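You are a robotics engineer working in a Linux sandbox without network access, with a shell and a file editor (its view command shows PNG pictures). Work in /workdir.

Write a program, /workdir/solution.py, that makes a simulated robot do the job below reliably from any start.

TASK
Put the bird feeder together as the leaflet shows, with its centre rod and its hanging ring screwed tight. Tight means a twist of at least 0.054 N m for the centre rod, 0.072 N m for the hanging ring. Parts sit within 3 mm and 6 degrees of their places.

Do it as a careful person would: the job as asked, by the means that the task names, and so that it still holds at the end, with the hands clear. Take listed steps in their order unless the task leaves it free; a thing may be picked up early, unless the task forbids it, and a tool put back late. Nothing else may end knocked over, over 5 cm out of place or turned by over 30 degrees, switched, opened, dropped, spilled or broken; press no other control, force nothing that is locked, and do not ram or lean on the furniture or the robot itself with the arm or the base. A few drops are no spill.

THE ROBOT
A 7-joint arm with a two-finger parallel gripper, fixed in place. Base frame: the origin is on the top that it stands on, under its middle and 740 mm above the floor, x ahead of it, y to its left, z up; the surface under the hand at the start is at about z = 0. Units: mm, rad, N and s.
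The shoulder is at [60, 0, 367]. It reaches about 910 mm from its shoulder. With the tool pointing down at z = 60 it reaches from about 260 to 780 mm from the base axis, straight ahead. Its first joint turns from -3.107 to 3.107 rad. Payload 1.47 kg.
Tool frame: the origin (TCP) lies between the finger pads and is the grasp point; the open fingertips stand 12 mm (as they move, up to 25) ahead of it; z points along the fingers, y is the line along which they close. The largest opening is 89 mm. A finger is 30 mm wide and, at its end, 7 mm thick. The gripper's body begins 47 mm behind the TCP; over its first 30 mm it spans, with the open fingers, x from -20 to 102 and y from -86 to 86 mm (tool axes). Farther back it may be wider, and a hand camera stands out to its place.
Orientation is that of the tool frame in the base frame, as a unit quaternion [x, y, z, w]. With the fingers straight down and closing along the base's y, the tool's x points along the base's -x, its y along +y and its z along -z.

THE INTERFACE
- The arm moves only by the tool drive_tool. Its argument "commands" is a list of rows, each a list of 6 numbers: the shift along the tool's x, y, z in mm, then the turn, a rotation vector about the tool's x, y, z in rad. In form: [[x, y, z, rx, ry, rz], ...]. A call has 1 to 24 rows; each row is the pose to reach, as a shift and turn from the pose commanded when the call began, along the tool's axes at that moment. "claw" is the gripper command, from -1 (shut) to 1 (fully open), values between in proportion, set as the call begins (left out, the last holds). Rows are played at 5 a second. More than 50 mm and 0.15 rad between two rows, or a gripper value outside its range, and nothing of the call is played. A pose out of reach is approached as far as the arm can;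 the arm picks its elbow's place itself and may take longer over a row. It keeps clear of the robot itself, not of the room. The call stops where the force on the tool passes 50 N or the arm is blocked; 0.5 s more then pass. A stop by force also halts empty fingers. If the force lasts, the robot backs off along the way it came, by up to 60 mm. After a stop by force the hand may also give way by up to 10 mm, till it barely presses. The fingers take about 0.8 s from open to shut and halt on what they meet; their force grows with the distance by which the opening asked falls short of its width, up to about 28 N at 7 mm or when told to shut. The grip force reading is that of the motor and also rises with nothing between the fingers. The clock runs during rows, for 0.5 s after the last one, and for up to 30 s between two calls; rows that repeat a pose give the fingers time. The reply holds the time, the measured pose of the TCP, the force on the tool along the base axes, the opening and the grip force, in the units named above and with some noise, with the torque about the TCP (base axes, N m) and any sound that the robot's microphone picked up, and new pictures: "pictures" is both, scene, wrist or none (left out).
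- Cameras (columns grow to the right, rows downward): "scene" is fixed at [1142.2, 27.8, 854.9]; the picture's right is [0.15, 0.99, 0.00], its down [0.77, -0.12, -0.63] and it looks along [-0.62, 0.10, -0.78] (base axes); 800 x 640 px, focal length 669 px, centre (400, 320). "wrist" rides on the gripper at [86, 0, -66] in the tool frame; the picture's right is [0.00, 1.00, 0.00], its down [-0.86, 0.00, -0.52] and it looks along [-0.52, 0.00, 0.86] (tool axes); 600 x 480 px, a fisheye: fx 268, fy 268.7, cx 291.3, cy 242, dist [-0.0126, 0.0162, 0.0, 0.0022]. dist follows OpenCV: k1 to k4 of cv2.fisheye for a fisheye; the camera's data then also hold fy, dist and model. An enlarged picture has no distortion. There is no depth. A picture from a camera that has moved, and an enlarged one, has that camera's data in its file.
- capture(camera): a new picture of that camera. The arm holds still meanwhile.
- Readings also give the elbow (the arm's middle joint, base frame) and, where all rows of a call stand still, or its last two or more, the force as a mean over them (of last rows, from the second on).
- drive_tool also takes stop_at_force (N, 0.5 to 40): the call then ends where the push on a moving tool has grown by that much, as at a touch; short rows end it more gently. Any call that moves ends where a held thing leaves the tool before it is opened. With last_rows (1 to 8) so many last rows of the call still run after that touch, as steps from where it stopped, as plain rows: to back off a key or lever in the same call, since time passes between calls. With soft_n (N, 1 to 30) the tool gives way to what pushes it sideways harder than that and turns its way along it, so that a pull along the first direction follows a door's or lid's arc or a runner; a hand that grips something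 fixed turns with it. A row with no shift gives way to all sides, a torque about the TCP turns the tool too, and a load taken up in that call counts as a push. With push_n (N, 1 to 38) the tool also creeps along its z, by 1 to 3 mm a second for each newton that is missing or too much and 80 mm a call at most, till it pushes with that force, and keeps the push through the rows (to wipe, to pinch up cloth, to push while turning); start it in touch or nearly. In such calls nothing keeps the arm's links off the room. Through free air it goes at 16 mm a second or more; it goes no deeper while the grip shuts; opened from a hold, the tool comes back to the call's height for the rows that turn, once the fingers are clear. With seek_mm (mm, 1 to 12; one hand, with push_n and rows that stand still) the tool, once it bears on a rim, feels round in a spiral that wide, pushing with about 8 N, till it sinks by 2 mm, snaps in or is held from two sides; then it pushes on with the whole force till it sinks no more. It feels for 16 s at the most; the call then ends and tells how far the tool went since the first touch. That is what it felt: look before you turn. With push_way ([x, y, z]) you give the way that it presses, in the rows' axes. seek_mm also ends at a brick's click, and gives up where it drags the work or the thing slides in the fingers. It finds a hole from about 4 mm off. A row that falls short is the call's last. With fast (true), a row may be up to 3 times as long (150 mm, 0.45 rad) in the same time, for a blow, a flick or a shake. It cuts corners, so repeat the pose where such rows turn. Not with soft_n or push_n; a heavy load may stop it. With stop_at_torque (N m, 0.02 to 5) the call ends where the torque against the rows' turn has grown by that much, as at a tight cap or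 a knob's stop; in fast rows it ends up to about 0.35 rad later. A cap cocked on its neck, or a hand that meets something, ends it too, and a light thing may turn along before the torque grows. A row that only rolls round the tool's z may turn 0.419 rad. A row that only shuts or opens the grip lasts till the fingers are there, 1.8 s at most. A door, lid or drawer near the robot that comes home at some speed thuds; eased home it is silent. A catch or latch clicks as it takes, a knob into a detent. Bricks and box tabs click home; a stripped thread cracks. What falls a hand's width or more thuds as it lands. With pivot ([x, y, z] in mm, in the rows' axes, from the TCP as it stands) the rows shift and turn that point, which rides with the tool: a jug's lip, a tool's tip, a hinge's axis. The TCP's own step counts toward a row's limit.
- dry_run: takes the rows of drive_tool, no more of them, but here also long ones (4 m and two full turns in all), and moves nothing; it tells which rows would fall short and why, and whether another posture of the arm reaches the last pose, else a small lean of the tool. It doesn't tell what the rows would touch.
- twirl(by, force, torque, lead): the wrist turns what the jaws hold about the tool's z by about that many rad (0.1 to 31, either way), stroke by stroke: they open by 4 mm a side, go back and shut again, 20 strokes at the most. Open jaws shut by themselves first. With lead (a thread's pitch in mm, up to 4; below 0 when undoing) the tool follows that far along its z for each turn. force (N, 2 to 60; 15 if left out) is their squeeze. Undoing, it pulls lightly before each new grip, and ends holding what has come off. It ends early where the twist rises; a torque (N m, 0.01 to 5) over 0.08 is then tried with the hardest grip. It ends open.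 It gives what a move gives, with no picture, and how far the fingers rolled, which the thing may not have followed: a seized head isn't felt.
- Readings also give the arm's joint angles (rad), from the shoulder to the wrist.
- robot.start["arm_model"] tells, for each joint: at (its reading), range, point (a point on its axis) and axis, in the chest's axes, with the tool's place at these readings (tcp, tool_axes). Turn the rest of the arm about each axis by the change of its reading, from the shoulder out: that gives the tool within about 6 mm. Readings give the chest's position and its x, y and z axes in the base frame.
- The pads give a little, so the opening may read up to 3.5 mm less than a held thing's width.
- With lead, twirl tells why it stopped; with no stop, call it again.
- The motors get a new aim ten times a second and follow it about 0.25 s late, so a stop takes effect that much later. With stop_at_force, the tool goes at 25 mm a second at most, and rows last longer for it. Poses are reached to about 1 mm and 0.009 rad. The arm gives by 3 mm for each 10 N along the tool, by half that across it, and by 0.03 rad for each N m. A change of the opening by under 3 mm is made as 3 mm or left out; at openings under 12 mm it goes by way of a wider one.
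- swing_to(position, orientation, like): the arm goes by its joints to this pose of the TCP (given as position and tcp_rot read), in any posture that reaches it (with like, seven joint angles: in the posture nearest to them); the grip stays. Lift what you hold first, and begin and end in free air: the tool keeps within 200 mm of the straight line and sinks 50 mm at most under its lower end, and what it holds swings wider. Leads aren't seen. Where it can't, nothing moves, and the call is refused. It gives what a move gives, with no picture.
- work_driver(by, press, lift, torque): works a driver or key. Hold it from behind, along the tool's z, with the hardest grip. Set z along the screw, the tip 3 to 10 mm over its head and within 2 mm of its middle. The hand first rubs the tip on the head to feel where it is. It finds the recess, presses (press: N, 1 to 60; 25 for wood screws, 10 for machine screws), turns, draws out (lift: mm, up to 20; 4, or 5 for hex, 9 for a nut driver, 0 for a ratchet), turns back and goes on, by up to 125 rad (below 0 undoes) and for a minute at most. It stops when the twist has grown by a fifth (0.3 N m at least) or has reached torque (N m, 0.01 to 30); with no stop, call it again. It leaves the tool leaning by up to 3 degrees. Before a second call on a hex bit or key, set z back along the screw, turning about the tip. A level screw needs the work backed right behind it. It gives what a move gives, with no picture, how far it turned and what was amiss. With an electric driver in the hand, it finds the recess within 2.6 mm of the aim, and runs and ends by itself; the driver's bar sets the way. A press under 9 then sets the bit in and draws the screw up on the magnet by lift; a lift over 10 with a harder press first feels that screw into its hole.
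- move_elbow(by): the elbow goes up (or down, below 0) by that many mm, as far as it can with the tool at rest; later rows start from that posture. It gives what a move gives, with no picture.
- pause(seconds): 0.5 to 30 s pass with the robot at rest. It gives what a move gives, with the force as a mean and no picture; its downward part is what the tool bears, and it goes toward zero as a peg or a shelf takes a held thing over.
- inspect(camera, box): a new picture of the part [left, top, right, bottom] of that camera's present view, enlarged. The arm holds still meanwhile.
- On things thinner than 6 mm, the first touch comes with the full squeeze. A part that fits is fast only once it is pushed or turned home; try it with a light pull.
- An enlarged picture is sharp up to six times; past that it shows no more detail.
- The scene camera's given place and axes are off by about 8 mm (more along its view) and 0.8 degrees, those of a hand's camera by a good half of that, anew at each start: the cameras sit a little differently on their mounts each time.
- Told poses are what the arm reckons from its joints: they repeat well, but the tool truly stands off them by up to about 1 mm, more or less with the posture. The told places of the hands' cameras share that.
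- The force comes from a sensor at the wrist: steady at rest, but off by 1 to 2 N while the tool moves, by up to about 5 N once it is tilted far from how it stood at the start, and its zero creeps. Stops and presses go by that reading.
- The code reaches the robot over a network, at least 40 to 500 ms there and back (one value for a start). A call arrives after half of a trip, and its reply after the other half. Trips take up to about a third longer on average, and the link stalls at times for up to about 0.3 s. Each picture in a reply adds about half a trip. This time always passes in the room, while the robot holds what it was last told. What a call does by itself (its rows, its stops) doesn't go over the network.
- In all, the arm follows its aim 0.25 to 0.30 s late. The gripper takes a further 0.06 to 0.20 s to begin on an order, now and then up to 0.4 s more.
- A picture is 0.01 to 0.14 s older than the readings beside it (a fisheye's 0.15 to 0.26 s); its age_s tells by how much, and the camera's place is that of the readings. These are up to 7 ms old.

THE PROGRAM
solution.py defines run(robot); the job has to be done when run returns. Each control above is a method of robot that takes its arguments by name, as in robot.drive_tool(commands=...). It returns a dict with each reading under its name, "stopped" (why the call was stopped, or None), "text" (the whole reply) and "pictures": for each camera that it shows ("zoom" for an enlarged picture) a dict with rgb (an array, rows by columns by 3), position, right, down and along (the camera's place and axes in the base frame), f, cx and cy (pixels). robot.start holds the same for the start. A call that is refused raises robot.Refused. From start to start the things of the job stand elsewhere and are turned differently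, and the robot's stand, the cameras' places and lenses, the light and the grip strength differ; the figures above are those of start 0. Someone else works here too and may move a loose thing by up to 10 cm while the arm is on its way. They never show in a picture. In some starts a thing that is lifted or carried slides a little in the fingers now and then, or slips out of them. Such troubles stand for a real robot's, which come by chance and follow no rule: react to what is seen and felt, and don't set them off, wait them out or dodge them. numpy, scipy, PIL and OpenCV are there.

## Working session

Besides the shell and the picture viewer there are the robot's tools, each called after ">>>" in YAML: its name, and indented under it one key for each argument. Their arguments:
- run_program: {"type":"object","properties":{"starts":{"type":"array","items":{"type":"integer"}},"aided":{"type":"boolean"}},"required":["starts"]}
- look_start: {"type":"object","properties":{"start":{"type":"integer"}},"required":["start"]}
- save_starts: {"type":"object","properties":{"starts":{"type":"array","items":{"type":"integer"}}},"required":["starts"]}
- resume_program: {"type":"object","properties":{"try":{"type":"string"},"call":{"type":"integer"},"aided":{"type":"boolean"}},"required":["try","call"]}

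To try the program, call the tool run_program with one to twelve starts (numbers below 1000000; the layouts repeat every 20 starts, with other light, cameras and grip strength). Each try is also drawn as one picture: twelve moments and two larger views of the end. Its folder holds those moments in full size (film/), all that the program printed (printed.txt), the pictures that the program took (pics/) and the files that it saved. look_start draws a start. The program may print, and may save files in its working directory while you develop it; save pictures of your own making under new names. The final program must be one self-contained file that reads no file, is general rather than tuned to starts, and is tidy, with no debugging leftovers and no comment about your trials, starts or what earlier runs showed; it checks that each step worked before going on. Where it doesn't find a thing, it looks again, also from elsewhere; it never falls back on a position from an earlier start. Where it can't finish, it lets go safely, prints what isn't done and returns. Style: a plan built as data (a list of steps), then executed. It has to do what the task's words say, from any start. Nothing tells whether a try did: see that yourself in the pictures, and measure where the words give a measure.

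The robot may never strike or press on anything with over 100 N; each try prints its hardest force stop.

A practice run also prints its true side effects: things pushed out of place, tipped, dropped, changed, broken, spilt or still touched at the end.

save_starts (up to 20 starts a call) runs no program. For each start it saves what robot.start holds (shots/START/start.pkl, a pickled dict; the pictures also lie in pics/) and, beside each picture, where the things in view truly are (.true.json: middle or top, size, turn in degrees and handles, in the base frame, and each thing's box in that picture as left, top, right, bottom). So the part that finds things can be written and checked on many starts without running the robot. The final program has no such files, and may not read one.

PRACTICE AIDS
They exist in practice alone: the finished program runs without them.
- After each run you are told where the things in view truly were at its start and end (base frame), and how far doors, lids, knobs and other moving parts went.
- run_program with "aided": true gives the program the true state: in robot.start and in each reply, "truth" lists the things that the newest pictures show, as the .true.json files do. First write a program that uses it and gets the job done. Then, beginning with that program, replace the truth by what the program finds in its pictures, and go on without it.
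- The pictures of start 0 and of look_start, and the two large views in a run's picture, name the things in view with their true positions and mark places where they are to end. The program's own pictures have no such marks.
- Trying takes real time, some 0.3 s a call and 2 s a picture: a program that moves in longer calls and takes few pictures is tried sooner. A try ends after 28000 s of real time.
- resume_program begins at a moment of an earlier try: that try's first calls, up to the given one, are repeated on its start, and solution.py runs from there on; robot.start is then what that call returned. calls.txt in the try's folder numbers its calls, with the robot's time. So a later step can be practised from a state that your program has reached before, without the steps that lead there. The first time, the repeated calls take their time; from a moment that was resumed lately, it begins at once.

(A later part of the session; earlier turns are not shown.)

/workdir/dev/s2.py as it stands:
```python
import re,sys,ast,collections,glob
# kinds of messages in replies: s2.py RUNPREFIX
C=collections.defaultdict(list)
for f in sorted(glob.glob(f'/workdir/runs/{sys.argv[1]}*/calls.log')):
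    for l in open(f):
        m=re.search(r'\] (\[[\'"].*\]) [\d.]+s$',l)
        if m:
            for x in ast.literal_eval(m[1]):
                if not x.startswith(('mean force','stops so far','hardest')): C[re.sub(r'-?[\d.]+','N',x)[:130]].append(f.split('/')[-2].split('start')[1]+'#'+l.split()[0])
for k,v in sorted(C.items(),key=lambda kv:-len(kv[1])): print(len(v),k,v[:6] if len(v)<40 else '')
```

>>> run_program:
  starts: [60,62,68,70,73,76,77,79,61,71,63,69]

```text
start 60: the program ran to its end; ended at 1357 s after 637 calls; force stops 0; side effects: none; picture: runs/026_start60/film.png
truly, at the start (base frame, mm): feeder base middle [503.0, 42.0, 13.0], turned 139.0 degrees; seed cone middle [729.0, -30.0, 21.0], turned 133.0 degrees; grooved post middle [431.0, 255.0, 54.0], turned 135.0 degrees; clear pane middle [160.0, 221.0, 44.0], turned 135.0 degrees; perch middle [258.0, 124.0, 25.0], turned 135.0 degrees; grooved post middle [397.0, 289.0, 54.0], turned 135.0 degrees; clear pane middle [194.0, 255.0, 44.0], turned 135.0 degrees; perch middle [291.0, 157.0, 25.0], turned 135.0 degrees; grooved post middle [363.0, 323.0, 54.0], turned 135.0 degrees; clear pane middle [227.0, 288.0, 44.0], turned 135.0 degrees; perch middle [325.0, 190.0, 25.0], turned 135.0 degrees; grooved post middle [329.0, 356.0, 54.0], turned 135.0 degrees; clear pane middle [260.0, 321.0, 44.0], turned 135.0 degrees; perch middle [358.0, 224.0, 25.0], turned 135.0 degrees; top frame middle [815.0, -130.0, 16.0], turned 133.0 degrees; copper roof middle [640.0, -154.0, 24.0], turned 133.0 degrees
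truly, at the end (base frame, mm): feeder base middle [505.0, 41.0, 13.0], turned 138.0 degrees; grooved post middle [502.0, 97.0, 58.0], turned 138.0 degrees; clear pane middle [531.0, 70.0, 66.0], turned 138.0 degrees; perch middle [561.0, 103.0, 29.0], turned 138.0 degrees; grooved post middle [508.0, -16.0, 58.0], turned 48.0 degrees; perch middle [450.0, -21.0, 29.0], turned -42.0 degrees; clear pane middle [535.0, 14.0, 66.0], turned 48.0 degrees; perch middle [567.0, -15.0, 29.0], turned 48.0 degrees; grooved post middle [562.0, 44.0, 58.0], turned 139.0 degrees; clear pane middle [475.0, 68.0, 66.0], turned 49.0 degrees; perch middle [444.0, 96.0, 29.0], turned -132.0 degrees; top frame middle [505.0, 40.0, 112.0], turned -132.0 degrees; copper roof middle [505.0, 40.0, 136.0], turned 145.0 degrees; rain washer middle [505.0, 41.0, 159.0], turned 167.0 degrees; hanging ring middle [505.0, 41.0, 185.0], turned 173.0 degrees; pane tray middle [292.0, 254.0, 15.0], turned 135.0 degrees
== survey call 26 real 291
rod 1: the part is not where it was seen
== rod 1 call 127 real 825
== cone call 154 real 919
== post 1 call 173 real 984
== post 2 call 193 real 1055
== post 3 call 216 real 1138
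== post 4 call 236 real 1215
== pane 1 call 261 real 1331
== pane 2 call 285 real 1457
== pane 3 call 309 real 1597
== pane 4 call 333 real 1744
== perch 1 call 355 real 1832
== perch 2 call 376 real 1938
== perch 3 call 402 real 2080
== perch 4 call 430 real 2233
== frame call 453 real 2380
== roof call 476 real 2504
washer: the part slipped out of the fingers
washer: no grip is in reach
== washer call 540 real 2790
== ring call 628 real 3641
review []
calls 637 pictures 157 real 3664 s cpu 427 s MB 368

start 62: the program ran to its end; ended at 1279 s after 550 calls; force stops 0; side effects: none; picture: runs/026_start62/film.png
truly, at the start (base frame, mm): feeder base middle [346.0, -337.0, 13.0], turned 0.0 degrees; seed cone middle [159.0, -405.0, 21.0], turned -2.0 degrees; grooved post middle [575.0, -385.0, 54.0], turned 0.0 degrees; clear pane middle [743.0, -170.0, 44.0], turned 0.0 degrees; perch middle [605.0, -170.0, 25.0], turned 0.0 degrees; grooved post middle [623.0, -385.0, 54.0], turned 0.0 degrees; clear pane middle [743.0, -217.0, 44.0], turned 0.0 degrees; perch middle [605.0, -217.0, 25.0], turned 0.0 degrees; grooved post middle [671.0, -385.0, 54.0], turned 0.0 degrees; clear pane middle [743.0, -264.0, 44.0], turned 0.0 degrees; perch middle [605.0, -264.0, 25.0], turned 0.0 degrees; grooved post middle [719.0, -385.0, 54.0], turned 0.0 degrees; clear pane middle [743.0, -311.0, 44.0], turned 0.0 degrees; perch middle [605.0, -311.0, 25.0], turned 0.0 degrees; top frame middle [28.0, -396.0, 16.0], turned -2.0 degrees; copper roof middle [134.0, -255.0, 24.0], turned -2.0 degrees
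truly, at the end (base frame, mm): feeder base middle [345.0, -338.0, 13.0], turned 1.0 degrees; grooved post middle [385.0, -377.0, 58.0], turned -89.0 degrees; clear pane middle [346.0, -378.0, 66.0], turned 1.0 degrees; perch middle [346.0, -421.0, 29.0], turned 1.0 degrees; perch middle [344.0, -255.0, 29.0], turned 1.0 degrees; grooved post middle [384.0, -297.0, 58.0], turned 1.0 degrees; grooved post middle [305.0, -379.0, 58.0], turned 0.0 degrees; clear pane middle [385.0, -338.0, 66.0], turned -89.0 degrees; perch middle [428.0, -337.0, 29.0], turned -89.0 degrees; top frame middle [345.0, -338.0, 112.0], turned 1.0 degrees; copper roof middle [345.0, -339.0, 136.0], turned 34.0 degrees; rain washer middle [345.0, -339.0, 159.0], turned 57.0 degrees; hanging ring middle [345.0, -338.0, 185.0], turned 32.0 degrees; feeder leaflet middle [419.0, -16.0, 133.0], turned -2.0 degrees; pane tray middle [673.0, -285.0, 15.0], turned 0.0 degrees; roof tray middle [92.0, -313.0, 6.0], turned -2.0 degrees
== survey call 26 real 148
== rod 1 call 103 real 452
== cone call 128 real 574
== post 1 call 148 real 650
== post 2 call 168 real 730
== post 3 call 188 real 811
== post 4 call 208 real 904
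== pane 1 call 232 real 1017
== pane 2 call 255 real 1143
== pane 3 call 279 real 1280
== pane 4 call 303 real 1416
== perch 1 call 325 real 1512
== perch 2 call 345 real 1622
== perch 3 call 365 real 1728
== perch 4 call 385 real 1819
== frame call 409 real 1963
== roof call 432 real 2143
== washer call 454 real 2303
== ring call 541 real 3411
review []
calls 550 pictures 133 real 3445 s cpu 230 s MB 365

start 68: the program ran to its end; ended at 1376 s after 698 calls; force stops 0; side effects: none; picture: runs/026_start68/film.png
truly, at the start (base frame, mm): feeder base middle [553.0, 12.0, 13.0], turned 134.0 degrees; seed cone middle [787.0, -32.0, 21.0], turned 137.0 degrees; grooved post middle [502.0, 255.0, 54.0], turned 135.0 degrees; clear pane middle [231.0, 221.0, 44.0], turned 135.0 degrees; perch middle [329.0, 124.0, 25.0], turned 135.0 degrees; grooved post middle [468.0, 289.0, 54.0], turned 135.0 degrees; clear pane middle [264.0, 255.0, 44.0], turned 135.0 degrees; perch middle [362.0, 157.0, 25.0], turned 135.0 degrees; grooved post middle [434.0, 323.0, 54.0], turned 135.0 degrees; clear pane middle [298.0, 288.0, 44.0], turned 135.0 degrees; perch middle [224.0, 104.0, 5.0], turned 131.0 degrees; grooved post middle [400.0, 356.0, 54.0], turned 135.0 degrees; clear pane middle [331.0, 321.0, 44.0], turned 135.0 degrees; perch middle [428.0, 224.0, 25.0], turned 135.0 degrees; top frame middle [881.0, -125.0, 16.0], turned 137.0 degrees; copper roof middle [708.0, -162.0, 24.0], turned 137.0 degrees
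truly, at the end (base frame, mm): feeder base middle [553.0, 11.0, 13.0], turned 134.0 degrees; grooved post middle [555.0, 68.0, 58.0], turned 134.0 degrees; clear pane middle [583.0, 39.0, 66.0], turned -46.0 degrees; perch middle [611.0, -49.0, 29.0], turned 44.0 degrees; perch middle [613.0, 69.0, 29.0], turned 134.0 degrees; grooved post middle [497.0, 12.0, 58.0], turned 134.0 degrees; perch middle [493.0, -46.0, 29.0], turned 134.0 degrees; grooved post middle [610.0, 10.0, 58.0], turned 133.0 degrees; clear pane middle [526.0, 40.0, 66.0], turned 44.0 degrees; perch middle [496.0, 71.0, 29.0], turned -136.0 degrees; top frame middle [554.0, 11.0, 112.0], turned -136.0 degrees; copper roof middle [554.0, 12.0, 136.0], turned 142.0 degrees; rain washer middle [554.0, 12.0, 159.0], turned -168.0 degrees; hanging ring middle [553.0, 11.0, 185.0], turned 156.0 degrees; pane tray middle [362.0, 253.0, 15.0], turned 135.0 degrees; feeder leaflet middle [417.0, -210.0, 133.0], turned 129.0 degrees
== survey call 27 real 327
== rod 1 call 103 real 570
== cone call 129 real 682
== post 1 call 148 real 739
== post 2 call 168 real 821
== post 3 call 192 real 899
== post 4 call 212 real 965
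== pane 1 call 237 real 1079
== pane 2 call 261 real 1197
== pane 3 call 285 real 1315
== pane 4 call 310 real 1437
== perch 1 call 336 real 1547
perch 2: the fingers did not close on the part
perch 2: the part is not where it was seen
perch 2: no grip is in reach
== perch 2 call 401 real 1892
== perch 3 call 497 real 2322
== perch 4 call 520 real 2442
== frame call 543 real 2577
== roof call 566 real 2681
== washer call 597 real 2822
== ring call 687 real 3661
review []
calls 696 pictures 172 real 3685 s cpu 384 s MB 382

start 70: the program ran to its end; ended at 1228 s after 579 calls; force stops 0; side effects: none; picture: runs/026_start70/film.png
truly, at the start (base frame, mm): feeder base middle [558.0, 88.0, 13.0], turned 130.0 degrees; seed cone middle [800.0, 39.0, 21.0], turned 134.0 degrees; grooved post middle [500.0, 326.0, 54.0], turned 134.0 degrees; clear pane middle [228.0, 298.0, 44.0], turned 134.0 degrees; perch middle [324.0, 198.0, 25.0], turned 134.0 degrees; grooved post middle [466.0, 361.0, 54.0], turned 134.0 degrees; clear pane middle [262.0, 330.0, 44.0], turned 134.0 degrees; perch middle [358.0, 231.0, 25.0], turned 134.0 degrees; grooved post middle [433.0, 395.0, 54.0], turned 134.0 degrees; clear pane middle [296.0, 363.0, 44.0], turned 134.0 degrees; perch middle [392.0, 264.0, 25.0], turned 134.0 degrees; grooved post middle [400.0, 430.0, 54.0], turned 134.0 degrees; clear pane middle [330.0, 396.0, 44.0], turned 134.0 degrees; perch middle [449.0, 435.0, 25.0], turned -40.0 degrees; top frame middle [888.0, -59.0, 16.0], turned 134.0 degrees; copper roof middle [713.0, -87.0, 24.0], turned 134.0 degrees
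truly, at the end (base frame, mm): feeder base middle [558.0, 88.0, 13.0], turned 129.0 degrees; grooved post middle [564.0, 145.0, 58.0], turned 129.0 degrees; clear pane middle [589.0, 114.0, 66.0], turned -51.0 degrees; perch middle [622.0, 141.0, 29.0], turned 129.0 degrees; grooved post middle [552.0, 32.0, 58.0], turned 130.0 degrees; perch middle [494.0, 36.0, 29.0], turned -51.0 degrees; grooved post middle [502.0, 94.0, 58.0], turned 129.0 degrees; clear pane middle [584.0, 57.0, 66.0], turned 39.0 degrees; perch middle [611.0, 24.0, 29.0], turned 39.0 degrees; grooved post middle [614.0, 83.0, 58.0], turned 129.0 degrees; clear pane middle [533.0, 119.0, 66.0], turned 39.0 degrees; perch middle [505.0, 152.0, 29.0], turned 39.0 degrees; copper roof middle [558.0, 88.0, 136.0], turned 158.0 degrees; rain washer middle [558.0, 88.0, 159.0], turned -155.0 degrees; hanging ring middle [558.0, 89.0, 185.0], turned 170.0 degrees; pane tray middle [360.0, 327.0, 15.0], turned 134.0 degrees
== survey call 26 real 218
== rod 1 call 97 real 473
cone: the part is not where it was seen
== cone call 133 real 622
== post 1 call 153 real 694
== post 2 call 173 real 763
== post 3 call 194 real 852
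== post 4 call 215 real 944
== pane 1 call 239 real 1059
== pane 2 call 263 real 1185
== pane 3 call 287 real 1320
== pane 4 call 313 real 1441
== perch 1 call 350 real 1607
== perch 2 call 371 real 1701
== perch 3 call 393 real 1811
== perch 4 call 416 real 1917
== frame call 439 real 2060
== roof call 462 real 2206
== washer call 482 real 2326
== ring call 570 real 3319
review []
calls 579 pictures 139 real 3352 s cpu 249 s MB 343

start 73: the program ran to its end; ended at 1209 s after 588 calls; force stops 0; side effects: none; picture: runs/026_start73/film.png
truly, at the start (base frame, mm): feeder base middle [412.0, 70.0, 13.0], turned 43.0 degrees; seed cone middle [383.0, -154.0, 21.0], turned 48.0 degrees; grooved post middle [682.0, 133.0, 54.0], turned 48.0 degrees; clear pane middle [636.0, 401.0, 44.0], turned 48.0 degrees; perch middle [543.0, 299.0, 25.0], turned 48.0 degrees; grooved post middle [715.0, 168.0, 54.0], turned 48.0 degrees; clear pane middle [671.0, 370.0, 44.0], turned 48.0 degrees; perch middle [578.0, 268.0, 25.0], turned 48.0 degrees; grooved post middle [747.0, 203.0, 54.0], turned 48.0 degrees; clear pane middle [706.0, 338.0, 44.0], turned 48.0 degrees; perch middle [613.0, 236.0, 25.0], turned 48.0 degrees; grooved post middle [779.0, 239.0, 54.0], turned 48.0 degrees; clear pane middle [741.0, 307.0, 44.0], turned 48.0 degrees; perch middle [527.0, 321.0, 25.0], turned 47.0 degrees; top frame middle [290.0, -248.0, 16.0], turned 48.0 degrees; copper roof middle [252.0, -75.0, 24.0], turned 48.0 degrees
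truly, at the end (base frame, mm): feeder base middle [414.0, 69.0, 13.0], turned 39.0 degrees; grooved post middle [419.0, 126.0, 58.0], turned 40.0 degrees; clear pane middle [445.0, 95.0, 66.0], turned -51.0 degrees; perch middle [478.0, 122.0, 29.0], turned -50.0 degrees; grooved post middle [408.0, 13.0, 58.0], turned 40.0 degrees; perch middle [350.0, 16.0, 29.0], turned -50.0 degrees; grooved post middle [358.0, 75.0, 58.0], turned 39.0 degrees; clear pane middle [439.0, 38.0, 66.0], turned 39.0 degrees; perch middle [467.0, 5.0, 29.0], turned 39.0 degrees; grooved post middle [470.0, 64.0, 58.0], turned 129.0 degrees; clear pane middle [389.0, 100.0, 66.0], turned 39.0 degrees; perch middle [362.0, 134.0, 29.0], turned 39.0 degrees; top frame middle [414.0, 69.0, 112.0], turned 130.0 degrees; copper roof middle [414.0, 70.0, 136.0], turned 78.0 degrees; rain washer middle [414.0, 69.0, 159.0], turned 117.0 degrees; hanging ring middle [414.0, 69.0, 185.0], turned -114.0 degrees
== survey call 26 real 196
== rod 1 call 103 real 458
== cone call 128 real 563
== post 1 call 148 real 635
== post 2 call 171 real 712
== post 3 call 191 real 791
== post 4 call 212 real 873
== pane 1 call 260 real 1089
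== pane 2 call 282 real 1207
== pane 3 call 305 real 1345
== pane 4 call 329 real 1480
== perch 1 call 350 real 1578
== perch 2 call 371 real 1661
== perch 3 call 391 real 1767
== perch 4 call 412 real 1857
== frame call 437 real 2004
== roof call 460 real 2174
== washer call 482 real 2321
== ring call 579 real 3459
review []
calls 588 pictures 143 real 3486 s cpu 257 s MB 351

start 76: the program ran to its end; ended at 1118 s after 570 calls; force stops 0; side effects: none; picture: runs/026_start76/film.png
truly, at the start (base frame, mm): feeder base middle [505.0, 17.0, 13.0], turned 151.0 degrees; seed cone middle [730.0, -27.0, 21.0], turned 135.0 degrees; grooved post middle [431.0, 255.0, 54.0], turned 135.0 degrees; clear pane middle [161.0, 221.0, 44.0], turned 135.0 degrees; perch middle [258.0, 124.0, 25.0], turned 135.0 degrees; grooved post middle [397.0, 288.0, 54.0], turned 135.0 degrees; clear pane middle [194.0, 255.0, 44.0], turned 135.0 degrees; perch middle [194.0, 112.0, 21.0], turned -33.0 degrees; grooved post middle [363.0, 322.0, 54.0], turned 135.0 degrees; clear pane middle [227.0, 288.0, 44.0], turned 135.0 degrees; perch middle [325.0, 190.0, 25.0], turned 135.0 degrees; grooved post middle [330.0, 356.0, 54.0], turned 135.0 degrees; clear pane middle [260.0, 321.0, 44.0], turned 135.0 degrees; perch middle [358.0, 223.0, 25.0], turned 135.0 degrees; top frame middle [821.0, -123.0, 16.0], turned 135.0 degrees; copper roof middle [646.0, -155.0, 24.0], turned 135.0 degrees
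truly, at the end (base frame, mm): feeder base middle [510.0, 17.0, 13.0], turned 148.0 degrees; grooved post middle [565.0, 30.0, 58.0], turned 59.0 degrees; clear pane middle [544.0, -4.0, 66.0], turned -122.0 degrees; perch middle [580.0, -27.0, 29.0], turned 58.0 degrees; perch middle [439.0, 61.0, 29.0], turned 58.0 degrees; grooved post middle [497.0, 72.0, 58.0], turned 59.0 degrees; perch middle [467.0, -54.0, 29.0], turned -31.0 degrees; grooved post middle [523.0, -38.0, 58.0], turned 58.0 degrees; clear pane middle [531.0, 51.0, 66.0], turned -31.0 degrees; perch middle [554.0, 88.0, 29.0], turned 149.0 degrees; top frame middle [510.0, 17.0, 112.0], turned 58.0 degrees; copper roof middle [510.0, 17.0, 136.0], turned 143.0 degrees; rain washer middle [510.0, 17.0, 159.0], turned -85.0 degrees; hanging ring middle [510.0, 17.0, 185.0], turned 101.0 degrees; feeder leaflet middle [327.0, -186.0, 133.0], turned 140.0 degrees; pane tray middle [291.0, 252.0, 15.0], turned 135.0 degrees
== survey call 26 real 250
== rod 1 call 98 real 510
== cone call 124 real 617
== post 1 call 144 real 684
== post 2 call 163 real 746
== post 3 call 182 real 829
== post 4 call 203 real 911
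== pane 1 call 229 real 1016
== pane 2 call 253 real 1124
== pane 3 call 277 real 1264
pane 4: the part slipped out of the fingers
pane 4: the arm stopped on its way: the held thing left the tool; the commanded pose is now the measured one
== pane 4 call 316 real 1444
== perch 1 call 338 real 1535
== perch 2 call 359 real 1633
== perch 3 call 381 real 1726
== perch 4 call 407 real 1847
== frame call 435 real 2041
== roof call 459 real 2202
== washer call 479 real 2314
== ring call 561 real 3286
review []
calls 570 pictures 140 real 3316 s cpu 251 s MB 354

start 77: the program ran to its end; ended at 1366 s after 641 calls; force stops 0; side effects: none; picture: runs/026_start77/film.png
truly, at the start (base frame, mm): feeder base middle [515.0, 15.0, 13.0], turned -44.0 degrees; seed cone middle [716.0, -44.0, 21.0], turned 135.0 degrees; grooved post middle [435.0, 257.0, 54.0], turned 135.0 degrees; clear pane middle [165.0, 222.0, 44.0], turned 135.0 degrees; perch middle [263.0, 125.0, 25.0], turned 135.0 degrees; grooved post middle [401.0, 291.0, 54.0], turned 135.0 degrees; clear pane middle [198.0, 255.0, 44.0], turned 135.0 degrees; perch middle [296.0, 159.0, 25.0], turned 135.0 degrees; grooved post middle [367.0, 325.0, 54.0], turned 135.0 degrees; clear pane middle [231.0, 289.0, 44.0], turned 135.0 degrees; perch middle [329.0, 192.0, 25.0], turned 135.0 degrees; grooved post middle [333.0, 358.0, 54.0], turned 135.0 degrees; clear pane middle [264.0, 322.0, 44.0], turned 135.0 degrees; perch middle [415.0, 328.0, 25.0], turned 134.0 degrees; top frame middle [805.0, -141.0, 16.0], turned 135.0 degrees; copper roof middle [631.0, -171.0, 24.0], turned 135.0 degrees
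truly, at the end (base frame, mm): feeder base middle [516.0, 14.0, 13.0], turned -44.0 degrees; grooved post middle [515.0, 71.0, 58.0], turned 135.0 degrees; clear pane middle [544.0, 43.0, 66.0], turned 136.0 degrees; perch middle [574.0, 74.0, 29.0], turned 135.0 degrees; grooved post middle [517.0, -42.0, 58.0], turned 46.0 degrees; perch middle [458.0, -45.0, 29.0], turned -44.0 degrees; clear pane middle [545.0, -14.0, 66.0], turned 46.0 degrees; perch middle [576.0, -44.0, 29.0], turned 46.0 degrees; grooved post middle [573.0, 15.0, 58.0], turned 136.0 degrees; clear pane middle [487.0, 43.0, 66.0], turned 46.0 degrees; perch middle [457.0, 72.0, 29.0], turned -135.0 degrees; top frame middle [516.0, 14.0, 112.0], turned -135.0 degrees; copper roof middle [516.0, 14.0, 136.0], turned 145.0 degrees; rain washer middle [516.0, 14.0, 159.0], turned -174.0 degrees; hanging ring middle [516.0, 15.0, 185.0], turned 172.0 degrees; pane tray middle [295.0, 255.0, 15.0], turned 135.0 degrees
== survey call 26 real 248
== rod 1 call 96 real 494
== cone call 122 real 601
== post 1 call 142 real 670
== post 2 call 162 real 733
== post 3 call 185 real 824
== post 4 call 205 real 906
pane 1: the part slipped out of the fingers
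== pane 1 call 250 real 1082
== pane 2 call 274 real 1203
== pane 3 call 298 real 1328
== pane 4 call 323 real 1452
perch 1: the part is not where it was seen
perch 1: the part is not where it was seen
== perch 1 call 406 real 2047
== perch 2 call 431 real 2175
== perch 3 call 453 real 2300
== perch 4 call 475 real 2419
== frame call 498 real 2554
== roof call 522 real 2673
== washer call 542 real 2778
== ring call 631 real 3632
review []
calls 640 pictures 158 real 3657 s cpu 380 s MB 348

start 79: the program ran to its end; ended at 1169 s after 580 calls; force stops 0; side effects: none; picture: runs/026_start79/film.png
truly, at the start (base frame, mm): feeder base middle [583.0, 9.0, 13.0], turned -138.0 degrees; seed cone middle [786.0, -44.0, 21.0], turned 135.0 degrees; grooved post middle [502.0, 255.0, 54.0], turned 135.0 degrees; clear pane middle [231.0, 221.0, 44.0], turned 135.0 degrees; perch middle [329.0, 124.0, 25.0], turned 135.0 degrees; grooved post middle [468.0, 289.0, 54.0], turned 135.0 degrees; clear pane middle [264.0, 255.0, 44.0], turned 135.0 degrees; perch middle [362.0, 157.0, 25.0], turned 135.0 degrees; grooved post middle [434.0, 323.0, 54.0], turned 135.0 degrees; clear pane middle [298.0, 288.0, 44.0], turned 135.0 degrees; perch middle [395.0, 190.0, 25.0], turned 135.0 degrees; grooved post middle [400.0, 356.0, 54.0], turned 135.0 degrees; clear pane middle [331.0, 321.0, 44.0], turned 135.0 degrees; perch middle [428.0, 224.0, 25.0], turned 135.0 degrees; top frame middle [876.0, -141.0, 16.0], turned 135.0 degrees; copper roof middle [701.0, -171.0, 24.0], turned 135.0 degrees
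truly, at the end (base frame, mm): feeder base middle [584.0, 9.0, 13.0], turned -138.0 degrees; grooved post middle [587.0, 66.0, 58.0], turned 132.0 degrees; clear pane middle [614.0, 37.0, 66.0], turned -48.0 degrees; perch middle [645.0, 65.0, 29.0], turned 132.0 degrees; perch middle [523.0, -46.0, 29.0], turned -48.0 degrees; grooved post middle [527.0, 13.0, 58.0], turned 132.0 degrees; perch middle [640.0, -52.0, 29.0], turned 43.0 degrees; grooved post middle [640.0, 6.0, 58.0], turned 132.0 degrees; clear pane middle [557.0, 40.0, 66.0], turned 42.0 degrees; perch middle [528.0, 71.0, 29.0], turned -138.0 degrees; copper roof middle [584.0, 10.0, 136.0], turned 144.0 degrees; rain washer middle [584.0, 10.0, 159.0], turned -169.0 degrees; hanging ring middle [584.0, 10.0, 185.0], turned 91.0 degrees; feeder leaflet middle [389.0, -153.0, 133.0], turned 134.0 degrees; pane tray middle [362.0, 253.0, 15.0], turned 135.0 degrees
== survey call 26 real 298
== rod 1 call 99 real 548
== cone call 125 real 665
== post 1 call 147 real 737
== post 2 call 167 real 825
== post 3 call 189 real 897
== post 4 call 209 real 965
== pane 1 call 234 real 1077
== pane 2 call 258 real 1198
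== pane 3 call 282 real 1323
== pane 4 call 307 real 1466
== perch 1 call 329 real 1565
== perch 2 call 352 real 1669
== perch 3 call 374 real 1775
== perch 4 call 396 real 1878
== frame call 419 real 2029
roof: the fingers did not close on the part
roof: the part is not where it was seen
== roof call 462 real 2238
== washer call 482 real 2351
== ring call 570 real 3282
review []
calls 579 pictures 137 real 3311 s cpu 273 s MB 372

start 61: the program ran to its end; ended at 1337 s after 695 calls; force stops 0; side effects: none; picture: runs/026_start61/film.png
truly, at the start (base frame, mm): feeder base middle [578.0, 41.0, 13.0], turned 134.0 degrees; seed cone middle [786.0, -44.0, 21.0], turned 135.0 degrees; grooved post middle [502.0, 255.0, 54.0], turned 135.0 degrees; clear pane middle [231.0, 221.0, 44.0], turned 135.0 degrees; perch middle [329.0, 124.0, 25.0], turned 135.0 degrees; grooved post middle [468.0, 289.0, 54.0], turned 135.0 degrees; clear pane middle [264.0, 255.0, 44.0], turned 135.0 degrees; perch middle [362.0, 157.0, 25.0], turned 135.0 degrees; grooved post middle [405.0, 294.0, 18.0], turned 135.0 degrees; clear pane middle [298.0, 288.0, 44.0], turned 135.0 degrees; perch middle [452.0, 364.0, 14.0], turned -58.0 degrees; grooved post middle [400.0, 356.0, 54.0], turned 135.0 degrees; clear pane middle [331.0, 321.0, 44.0], turned 135.0 degrees; perch middle [428.0, 224.0, 25.0], turned 135.0 degrees; top frame middle [876.0, -141.0, 16.0], turned 135.0 degrees; copper roof middle [701.0, -171.0, 24.0], turned 135.0 degrees
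truly, at the end (base frame, mm): feeder base middle [579.0, 46.0, 13.0], turned 131.0 degrees; grooved post middle [583.0, 103.0, 58.0], turned 131.0 degrees; perch middle [641.0, 101.0, 29.0], turned 131.0 degrees; grooved post middle [575.0, -10.0, 58.0], turned 41.0 degrees; perch middle [516.0, -8.0, 29.0], turned -49.0 degrees; grooved post middle [635.0, 42.0, 58.0], turned -139.0 degrees; clear pane middle [605.0, 16.0, 66.0], turned 41.0 degrees; perch middle [634.0, -16.0, 29.0], turned -139.0 degrees; clear pane middle [552.0, 76.0, 66.0], turned 41.0 degrees; perch middle [525.0, 109.0, 29.0], turned -139.0 degrees; copper roof middle [579.0, 46.0, 136.0], turned 152.0 degrees; rain washer middle [579.0, 46.0, 159.0], turned -164.0 degrees; hanging ring middle [579.0, 46.0, 185.0], turned 160.0 degrees; pane tray middle [362.0, 253.0, 15.0], turned 135.0 degrees; feeder leaflet middle [413.0, -201.0, 133.0], turned 130.0 degrees
== survey call 26 real 284
== rod 1 call 104 real 551
== cone call 138 real 696
== post 1 call 158 real 753
== post 2 call 178 real 824
post 3: no grip is in reach
== post 3 call 212 real 953
== post 4 call 265 real 1130
== pane 1 call 290 real 1251
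== pane 2 call 314 real 1379
== pane 3 call 338 real 1510
== pane 4 call 363 real 1684
== perch 1 call 385 real 1770
== perch 2 call 480 real 2190
== perch 3 call 506 real 2340
== perch 4 call 529 real 2455
== frame call 552 real 2588
== roof call 575 real 2721
== washer call 595 real 2822
== ring call 685 real 3702
review []
calls 694 pictures 169 real 3726 s cpu 329 s MB 347

start 71: the program ran to its end; ended at 1320 s after 557 calls; force stops 0; side effects: none; picture: runs/026_start71/film.png
truly, at the start (base frame, mm): feeder base middle [558.0, 57.0, 13.0], turned 132.0 degrees; seed cone middle [716.0, -44.0, 21.0], turned 135.0 degrees; grooved post middle [431.0, 255.0, 54.0], turned 135.0 degrees; clear pane middle [160.0, 221.0, 44.0], turned 135.0 degrees; perch middle [258.0, 124.0, 25.0], turned 135.0 degrees; grooved post middle [397.0, 289.0, 54.0], turned 135.0 degrees; clear pane middle [194.0, 255.0, 44.0], turned 135.0 degrees; perch middle [181.0, 140.0, 21.0], turned 137.0 degrees; grooved post middle [363.0, 323.0, 54.0], turned 135.0 degrees; clear pane middle [227.0, 288.0, 44.0], turned 135.0 degrees; perch middle [325.0, 190.0, 25.0], turned 135.0 degrees; grooved post middle [329.0, 356.0, 54.0], turned 135.0 degrees; clear pane middle [260.0, 321.0, 44.0], turned 135.0 degrees; perch middle [358.0, 224.0, 25.0], turned 135.0 degrees; top frame middle [805.0, -141.0, 16.0], turned 135.0 degrees; copper roof middle [631.0, -171.0, 24.0], turned 135.0 degrees
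truly, at the end (base frame, mm): feeder base middle [561.0, 53.0, 13.0], turned 127.0 degrees; grooved post middle [569.0, 109.0, 58.0], turned 127.0 degrees; clear pane middle [594.0, 77.0, 66.0], turned 127.0 degrees; perch middle [628.0, 103.0, 29.0], turned 127.0 degrees; grooved post middle [553.0, -3.0, 58.0], turned 127.0 degrees; perch middle [495.0, 3.0, 29.0], turned -53.0 degrees; grooved post middle [505.0, 61.0, 58.0], turned 127.0 degrees; clear pane middle [585.0, 21.0, 66.0], turned 37.0 degrees; perch middle [612.0, -13.0, 29.0], turned 37.0 degrees; grooved post middle [617.0, 46.0, 58.0], turned 127.0 degrees; clear pane middle [537.0, 85.0, 66.0], turned 37.0 degrees; perch middle [512.0, 119.0, 29.0], turned -143.0 degrees; top frame middle [561.0, 54.0, 112.0], turned 127.0 degrees; copper roof middle [562.0, 53.0, 136.0], turned 165.0 degrees; rain washer middle [561.0, 53.0, 159.0], turned -135.0 degrees; hanging ring middle [561.0, 53.0, 185.0], turned 85.0 degrees
== survey call 26 real 238
== rod 1 call 98 real 504
== cone call 123 real 629
== post 1 call 143 real 710
== post 2 call 167 real 801
== post 3 call 188 real 896
== post 4 call 209 real 988
== pane 1 call 233 real 1112
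== pane 2 call 257 real 1263
== pane 3 call 281 real 1405
== pane 4 call 305 real 1547
== perch 1 call 327 real 1647
== perch 2 call 348 real 1750
== perch 3 call 370 real 1867
== perch 4 call 391 real 1994
== frame call 414 real 2171
== roof call 437 real 2335
== washer call 457 real 2464
== ring call 545 real 3451
review []
calls 554 pictures 133 real 3482 s cpu 239 s MB 338

start 63: the program ran to its end; ended at 1091 s after 557 calls; force stops 0; side effects: none; picture: runs/026_start63/film.png
truly, at the start (base frame, mm): feeder base middle [571.0, 108.0, 13.0], turned 132.0 degrees; seed cone middle [801.0, 42.0, 21.0], turned 128.0 degrees; grooved post middle [502.0, 325.0, 54.0], turned 135.0 degrees; clear pane middle [231.0, 292.0, 44.0], turned 135.0 degrees; perch middle [329.0, 195.0, 25.0], turned 135.0 degrees; grooved post middle [468.0, 359.0, 54.0], turned 135.0 degrees; clear pane middle [264.0, 325.0, 44.0], turned 135.0 degrees; perch middle [362.0, 228.0, 25.0], turned 135.0 degrees; grooved post middle [434.0, 393.0, 54.0], turned 135.0 degrees; clear pane middle [298.0, 359.0, 44.0], turned 135.0 degrees; perch middle [395.0, 261.0, 25.0], turned 135.0 degrees; grooved post middle [400.0, 427.0, 54.0], turned 135.0 degrees; clear pane middle [331.0, 392.0, 44.0], turned 135.0 degrees; perch middle [428.0, 294.0, 25.0], turned 135.0 degrees; top frame middle [878.0, -65.0, 16.0], turned 128.0 degrees; copper roof middle [701.0, -74.0, 24.0], turned 128.0 degrees
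truly, at the end (base frame, mm): feeder base middle [570.0, 107.0, 13.0], turned 132.0 degrees; grooved post middle [573.0, 164.0, 58.0], turned 132.0 degrees; clear pane middle [600.0, 134.0, 66.0], turned -48.0 degrees; perch middle [632.0, 163.0, 29.0], turned 133.0 degrees; perch middle [509.0, 51.0, 29.0], turned -48.0 degrees; grooved post middle [514.0, 110.0, 58.0], turned 132.0 degrees; perch middle [626.0, 45.0, 29.0], turned 42.0 degrees; grooved post middle [627.0, 104.0, 58.0], turned 132.0 degrees; clear pane middle [544.0, 137.0, 66.0], turned 42.0 degrees; perch middle [515.0, 169.0, 29.0], turned -138.0 degrees; top frame middle [570.0, 107.0, 112.0], turned 42.0 degrees; copper roof middle [570.0, 107.0, 136.0], turned 142.0 degrees; rain washer middle [570.0, 107.0, 159.0], turned 154.0 degrees; hanging ring middle [570.0, 107.0, 185.0], turned 159.0 degrees; pane tray middle [362.0, 324.0, 15.0], turned 135.0 degrees; feeder leaflet middle [453.0, -161.0, 133.0], turned 144.0 degrees
== survey call 27 real 199
== rod 1 call 99 real 450
== cone call 125 real 556
== post 1 call 144 real 621
== post 2 call 164 real 688
== post 3 call 186 real 767
== post 4 call 207 real 849
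== pane 1 call 232 real 940
== pane 2 call 256 real 1064
== pane 3 call 280 real 1196
== pane 4 call 305 real 1328
== perch 1 call 327 real 1406
== perch 2 call 348 real 1509
== perch 3 call 370 real 1616
== perch 4 call 395 real 1727
== frame call 418 real 1914
== roof call 442 real 2062
== washer call 462 real 2190
== ring call 548 real 3080
review []
calls 557 pictures 133 real 3110 s cpu 231 s MB 374

start 69: the program ran to its end; ended at 1124 s after 581 calls; force stops 0; side effects: none; picture: runs/026_start69/film.png
truly, at the start (base frame, mm): feeder base middle [419.0, 65.0, 13.0], turned 43.0 degrees; seed cone middle [381.0, -156.0, 21.0], turned 46.0 degrees; grooved post middle [679.0, 134.0, 54.0], turned 45.0 degrees; clear pane middle [646.0, 405.0, 44.0], turned 45.0 degrees; perch middle [548.0, 308.0, 25.0], turned 45.0 degrees; grooved post middle [713.0, 168.0, 54.0], turned 45.0 degrees; clear pane middle [679.0, 372.0, 44.0], turned 45.0 degrees; perch middle [581.0, 274.0, 25.0], turned 45.0 degrees; grooved post middle [747.0, 202.0, 54.0], turned 45.0 degrees; clear pane middle [712.0, 339.0, 44.0], turned 45.0 degrees; perch middle [614.0, 241.0, 25.0], turned 45.0 degrees; grooved post middle [781.0, 236.0, 54.0], turned 45.0 degrees; clear pane middle [745.0, 305.0, 44.0], turned 45.0 degrees; perch middle [648.0, 208.0, 25.0], turned 45.0 degrees; top frame middle [286.0, -248.0, 16.0], turned 46.0 degrees; copper roof middle [252.0, -74.0, 24.0], turned 46.0 degrees
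truly, at the end (base frame, mm): feeder base middle [420.0, 66.0, 13.0], turned 43.0 degrees; grooved post middle [422.0, 122.0, 58.0], turned 43.0 degrees; clear pane middle [449.0, 93.0, 66.0], turned -48.0 degrees; perch middle [481.0, 122.0, 29.0], turned -47.0 degrees; grooved post middle [417.0, 9.0, 58.0], turned 43.0 degrees; perch middle [359.0, 9.0, 29.0], turned -47.0 degrees; grooved post middle [363.0, 68.0, 58.0], turned 42.0 degrees; clear pane middle [447.0, 37.0, 66.0], turned 43.0 degrees; perch middle [476.0, 5.0, 29.0], turned 42.0 degrees; grooved post middle [477.0, 63.0, 58.0], turned 132.0 degrees; clear pane middle [394.0, 95.0, 66.0], turned 43.0 degrees; perch middle [364.0, 127.0, 29.0], turned 43.0 degrees; top frame middle [420.0, 66.0, 112.0], turned 133.0 degrees; copper roof middle [421.0, 66.0, 136.0], turned 80.0 degrees; rain washer middle [421.0, 66.0, 159.0], turned 109.0 degrees; hanging ring middle [420.0, 66.0, 185.0], turned -85.0 degrees
== survey call 26 real 194
== rod 1 call 101 real 459
== cone call 126 real 563
== post 1 call 145 real 628
== post 2 call 164 real 693
== post 3 call 184 real 776
== post 4 call 205 real 854
== pane 1 call 253 real 1097
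== pane 2 call 275 real 1217
== pane 3 call 298 real 1340
== pane 4 call 322 real 1492
== perch 1 call 345 real 1587
== perch 2 call 366 real 1674
== perch 3 call 386 real 1773
== perch 4 call 407 real 1884
== frame call 432 real 2031
== roof call 455 real 2202
== washer call 477 real 2343
== ring call 572 real 3327
review []
calls 581 pictures 143 real 3355 s cpu 254 s MB 368
```

```bash
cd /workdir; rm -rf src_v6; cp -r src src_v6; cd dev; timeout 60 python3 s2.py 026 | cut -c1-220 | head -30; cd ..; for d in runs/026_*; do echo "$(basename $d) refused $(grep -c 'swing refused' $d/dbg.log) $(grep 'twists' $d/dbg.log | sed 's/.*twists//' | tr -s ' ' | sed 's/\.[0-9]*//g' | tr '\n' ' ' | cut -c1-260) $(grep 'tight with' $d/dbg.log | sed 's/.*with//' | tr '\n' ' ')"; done
```

```text
243 stopped in row N: the force on the tool changed by as much as was asked; the commanded pose now lies on the row's line, as far alo 
19 stopped in row N: the torque grew by the amount asked; the commanded pose is now the measured one ['60#617', '61#91', '61#672', '62#90', '62#529', '63#539']
2 out of reach, approached as far as the arm can: row N ['63#3', '68#3']
2 stopped in row N: the held thing left the tool; the commanded pose is now the measured one ['70#469', '77#215']
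1 stopped: the held thing left the tool; the commanded pose is now the measured one ['76#286']
026_start60 refused 0  [ 70 80 30 30 80 80 100 100]  [ 50 70 100 120 130 160]   0.57 mm left  1.31 mm left 
026_start61 refused 1  [ 40 60 60 100 60 80 60 80]  [ 50 90 90 100 100 120 130 150]   0.0 mm left  1.04 mm left 
026_start62 refused 0  [ 50 60 60 120 70 80 50 60]  [ 40 70 90 110 110 140 140]   0.0 mm left  1.07 mm left 
026_start63 refused 0  [ 70 60 50 90 80 110 110]  [ 90 120 140 130]   0.16 mm left  1.2 mm left 
026_start68 refused 2  [100 80 40 0 60 100]  [ 40 70 90 100 110 110 140 160]   0.0 mm left  1.16 mm left 
026_start69 refused 0  [ 80 90 60 50 30 100 120]  [ 40 90 90 120 130 140]   0.0 mm left  1.43 mm left 
026_start70 refused 0  [ 90 70 60 100 70 120]  [ 70 80 90 100 130 150]   0.31 mm left  1.16 mm left 
026_start71 refused 3  [ 40 80 80 90 90 130 110]  [ 60 100 110 130 120 140]   0.11 mm left  1.46 mm left 
026_start73 refused 0  [ 90 40 70 90 60 30 110 120]  [ 60 60 90 120 120 130 120 130]   0.0 mm left  1.2 mm left 
026_start76 refused 0  [ 70 100 90 50 50 50 100]  [ 90 110 130 140]   0.0 mm left  1.88 mm left 
026_start77 refused 1  [ 80 60 70 110 110]  [ 50 100 110 130 130]   0.11 mm left  1.15 mm left 
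026_start79 refused 1  [ 70 60 30 80 120 90 80 30]  [ 60 70 90 100 130 130]   0.0 mm left  1.39 mm left 
```

```bash
cd /workdir; f=runs/026_start76; n=$(grep -n "slipped" $f/dbg.log | head -1 | cut -d: -f1); sed -n "$((n-4)),$((n+16))p" $f/dbg.log | cut -c1-200; awk '$1>=282 && $1<=292' $f/calls.log | cut -c1-360; echo; f=runs/026_start77; n=$(grep -n "slipped" $f/dbg.log | head -1 | cut -d: -f1); sed -n "$((n-4)),$((n+14))p" $f/dbg.log | cut -c1-200
```

```text
#277 p70 plan pane 4 final grip 3 [166.86 216.03  91.97 -45.42]
#281 p72 follow rack 0.77 [-0.2  -1.47 -1.13  0.07]
#281 p72 above pane 4 0.88 [-0.16 -0.38  0.07] 0.89 0.6
#284 p72 gap 2.8 [-0.3  0.1 -1.1]
#285 p72 !! pane 4: the part slipped out of the fingers
#286 p72 !! pane 4: the arm stopped on its way: the held thing left the tool; the commanded pose is now the measured one
#292 p74 follow rack 0.76 [ 0.07 -0.08  0.31 -0.2 ]
#292 p74 above pane 4 0.00 [0. 0. 0.] 0.00 2.0
#292 p74 spot pane 4 0.91 [160.91 221.43   3.2  134.15   0.66]
#292 p74 plan pane 4 final grip 3 [166.5  214.55  91.1  -45.42]
#297 p76 follow rack 0.80 [-0.26 -0.88 -0.71  0.12]
#297 p76 above pane 4 0.80 [-0.2  -0.57  0.42] 0.88 0.8
#300 p76 gap 2.8 [ 0.1  0.5 -1.2]
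#306 p78 follow base 0.64 [ 0.78  0.28 -0.86  0.04]
#307 p79 side view 0.81 [-0.29 -0.09  4.69] [ 6.78 -3.63 -1.33]
#307 p79 merits [[12.0, 17.0], [6.0, -2.0], [12.0, 18.0], [8.0, 15.0], [9.0, 7.0], [10.0, -5.0], [6.0, -4.0], [12.0, -5.0], [10.0, -3.0], [10.0, 14.0], [13.0, 18.0], [11.0, -2.0], [11.0, 13.0], [13.0,
#307 p79 load 0.89 [-0.44  0.92 -0.18] [ 0.39  0.5  -0.77] ['0.94/170', '0.83/120']
#311 p79 lower [ 0.13  0.23 -0.08] [-1.1  0.  -0.8]
#316 p81 follow base 0.58 [-0.3   0.34 -0.4  -0.15]
#316 p81 above pane 4 1.00 [ 0.47  0.21 -0.04] 0.94 2.2
#316 p81 !! == pane 4 call 316 real 1444
282 drive_tool {} 1 [ 1.13  0.88 21.12 -0.01 -0.    0.01] -> 560.9 [184.9, 196.3, 122.7] f [-0.4, -0.4, -1.0] m [0.13, 0.09, -0.04] gap 12.8 q [ 0.47 -0.07  0.05  2.92  1.02  0.82  0.4 ] [] 2.6s
283 drive_tool {'stop_at_force': 7} 11 [ 0.04 -0.04 39.96  0.   -0.    0.  ] -> 563.7 [166.8, 214.5, 92.5] f [-0.4, -0.2, -0.9] m [0.1, 0.07, -0.01] gap 12.8 q [0.54 0.09 0.12 2.89 1.25 0.72 0.26] [] 4.1s
284 drive_tool {'claw': -1.0} 2 [0. 0. 0. 0. 0. 0.] -> 564.9 [166.8, 214.5, 92.4] f [-0.3, 0.1, -1.1] m [0.11, 0.08, -0.01] gap 2.8 q [0.54 0.09 0.12 2.89 1.25 0.72 0.26] ['mean force: [-0.32, -0.06, -1.07]'] 2.5s
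285 drive_tool {'stop_at_force': 14} 7 [-16.42   0.06 -19.19   0.     0.    -0.  ] -> 567.0 [167.1, 214.0, 117.3] f [-0.4, 0.0, -1.4] m [0.11, 0.12, -0.02] gap 0.0 q [ 0.53 -0.05  0.12  2.93  1.15  0.78  0.39] [] 4.5s
286 swing_to {'position': [201.77751738165074, 215.69372334854185, 284.5760037716203]} 0  -> 567.7 [167.0, 214.1, 117.2] f [-0.3, 0.2, -1.4] m [0.09, 0.13, 0.0] gap 0.0 q [ 0.53 -0.05  0.12  2.93  1.15  0.78  0.39] ['stopped: the held thing left the tool; the commanded pose is now the measured one'] 1.5s
287 swing_to {'position': [201.77751738165074, 215.69372334854185, 284.5760037716203]} 0  -> 570.0 [202.1, 215.4, 284.7] f [-0.6, -0.1, -0.8] m [0.02, -0.13, -0.01] gap 0.0 q [ 1.11 -0.83  0.06  2.86 -0.23  1.05  1.38] [] 4.6s
288 drive_tool {'claw': 1.0} 2 [0. 0. 0. 0. 0. 0.] -> 571.8 [201.9, 215.6, 284.8] f [-0.2, -0.4, -0.6] m [0.04, -0.05, 0.02] gap 88.8 q [ 1.11 -0.83  0.06  2.86 -0.23  1.05  1.38] ['mean force: [-0.31, -0.36, -0.53]'] 2.4s
289 inspect {'camera': 'wrist', 'box': [158, 93, 427, 362]} pic 73
290 swing_to {'position': [131.39897932996087, 246.49721375424895, 284.5760037716203]} 0  -> 575.9 [131.0, 246.7, 284.9] f [0.0, -0.2, -0.9] m [0.05, 0.06, 0.02] gap 88.8 q [ 1.16 -0.84 -0.06  2.86  0.22  1.05 -1.37] [] 4.4s
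291 drive_tool {'claw': 1.0} 2 [0. 0. 0. 0. 0. 0.] -> 577.0 [131.1, 246.7, 284.8] f [0.1, -0.2, -0.9] m [0.05, 0.07, 0.01] gap 88.8 q [ 1.16 -0.84 -0.06  2.86  0.22  1.05 -1.37] ['mean force: [0.09, -0.21, -0.79]'] 1.4s
292 inspect {'camera': 'wrist', 'box': [155, 91, 426, 362]} pic 74

#205 p49 plan pane 1 final grip 3 [259.05 328.25  91.97 135.02]
#211 p51 follow rack 0.74 [-0.54  0.43  0.5   0.09]
#211 p51 above pane 1 0.95 [-0.39  0.09 -0.26] 0.94 0.9
#214 p51 gap 2.7 [-0.3 -0.8 -1. ]
#215 p51 !! pane 1: the part slipped out of the fingers
#221 p53 follow rack 0.73 [ 0.12 -0.87  0.78 -0.02]
#221 p53 above pane 1 0.00 [0. 0. 0.] 0.00 2.0
#221 p53 spot pane 1 1.02 [263.92 322.12   3.53 135.08   0.29]
#221 p53 plan pane 1 final grip 3 [257.88 327.53  91.5  134.84]
#226 p55 follow rack 0.75 [-0.27  0.89  0.46 -0.08]
#226 p55 above pane 1 0.95 [-0.11  0.13  0.24] 0.92 1.3
#229 p55 gap 2.7 [-0.7 -1.1 -0.8]
#235 p57 follow base 0.79 [ 0.31 -0.78 -0.18  0.11]
#236 p58 side view 0.94 [0.88 0.57 3.51] [ 3.31  0.21 -1.52]
#236 p58 merits [[6.0, 6.0], [21.0, 16.0], [9.0, 10.0], [5.0, -14.0], [8.0, 3.0], [4.0, -9.0], [15.0, 16.0], [7.0, -16.0], [8.0, -12.0], [12.0, -6.0], [10.0, 10.0], [7.0, -13.0], [8.0, -0.0], [9.0, -1
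#236 p58 load 0.81 [ 2.88  4.83 -0.31] [0.15 0.53 2.41] ['0.81/166', '0.80/101']
#236 p58 replan (True, 'base')
#240 p60 follow base 0.78 [ 0.4  -0.08  0.08  0.06]
#241 p61 side view 0.94 [0.81 0.47 3.95] [ 3.86  0.97 -0.91]
```

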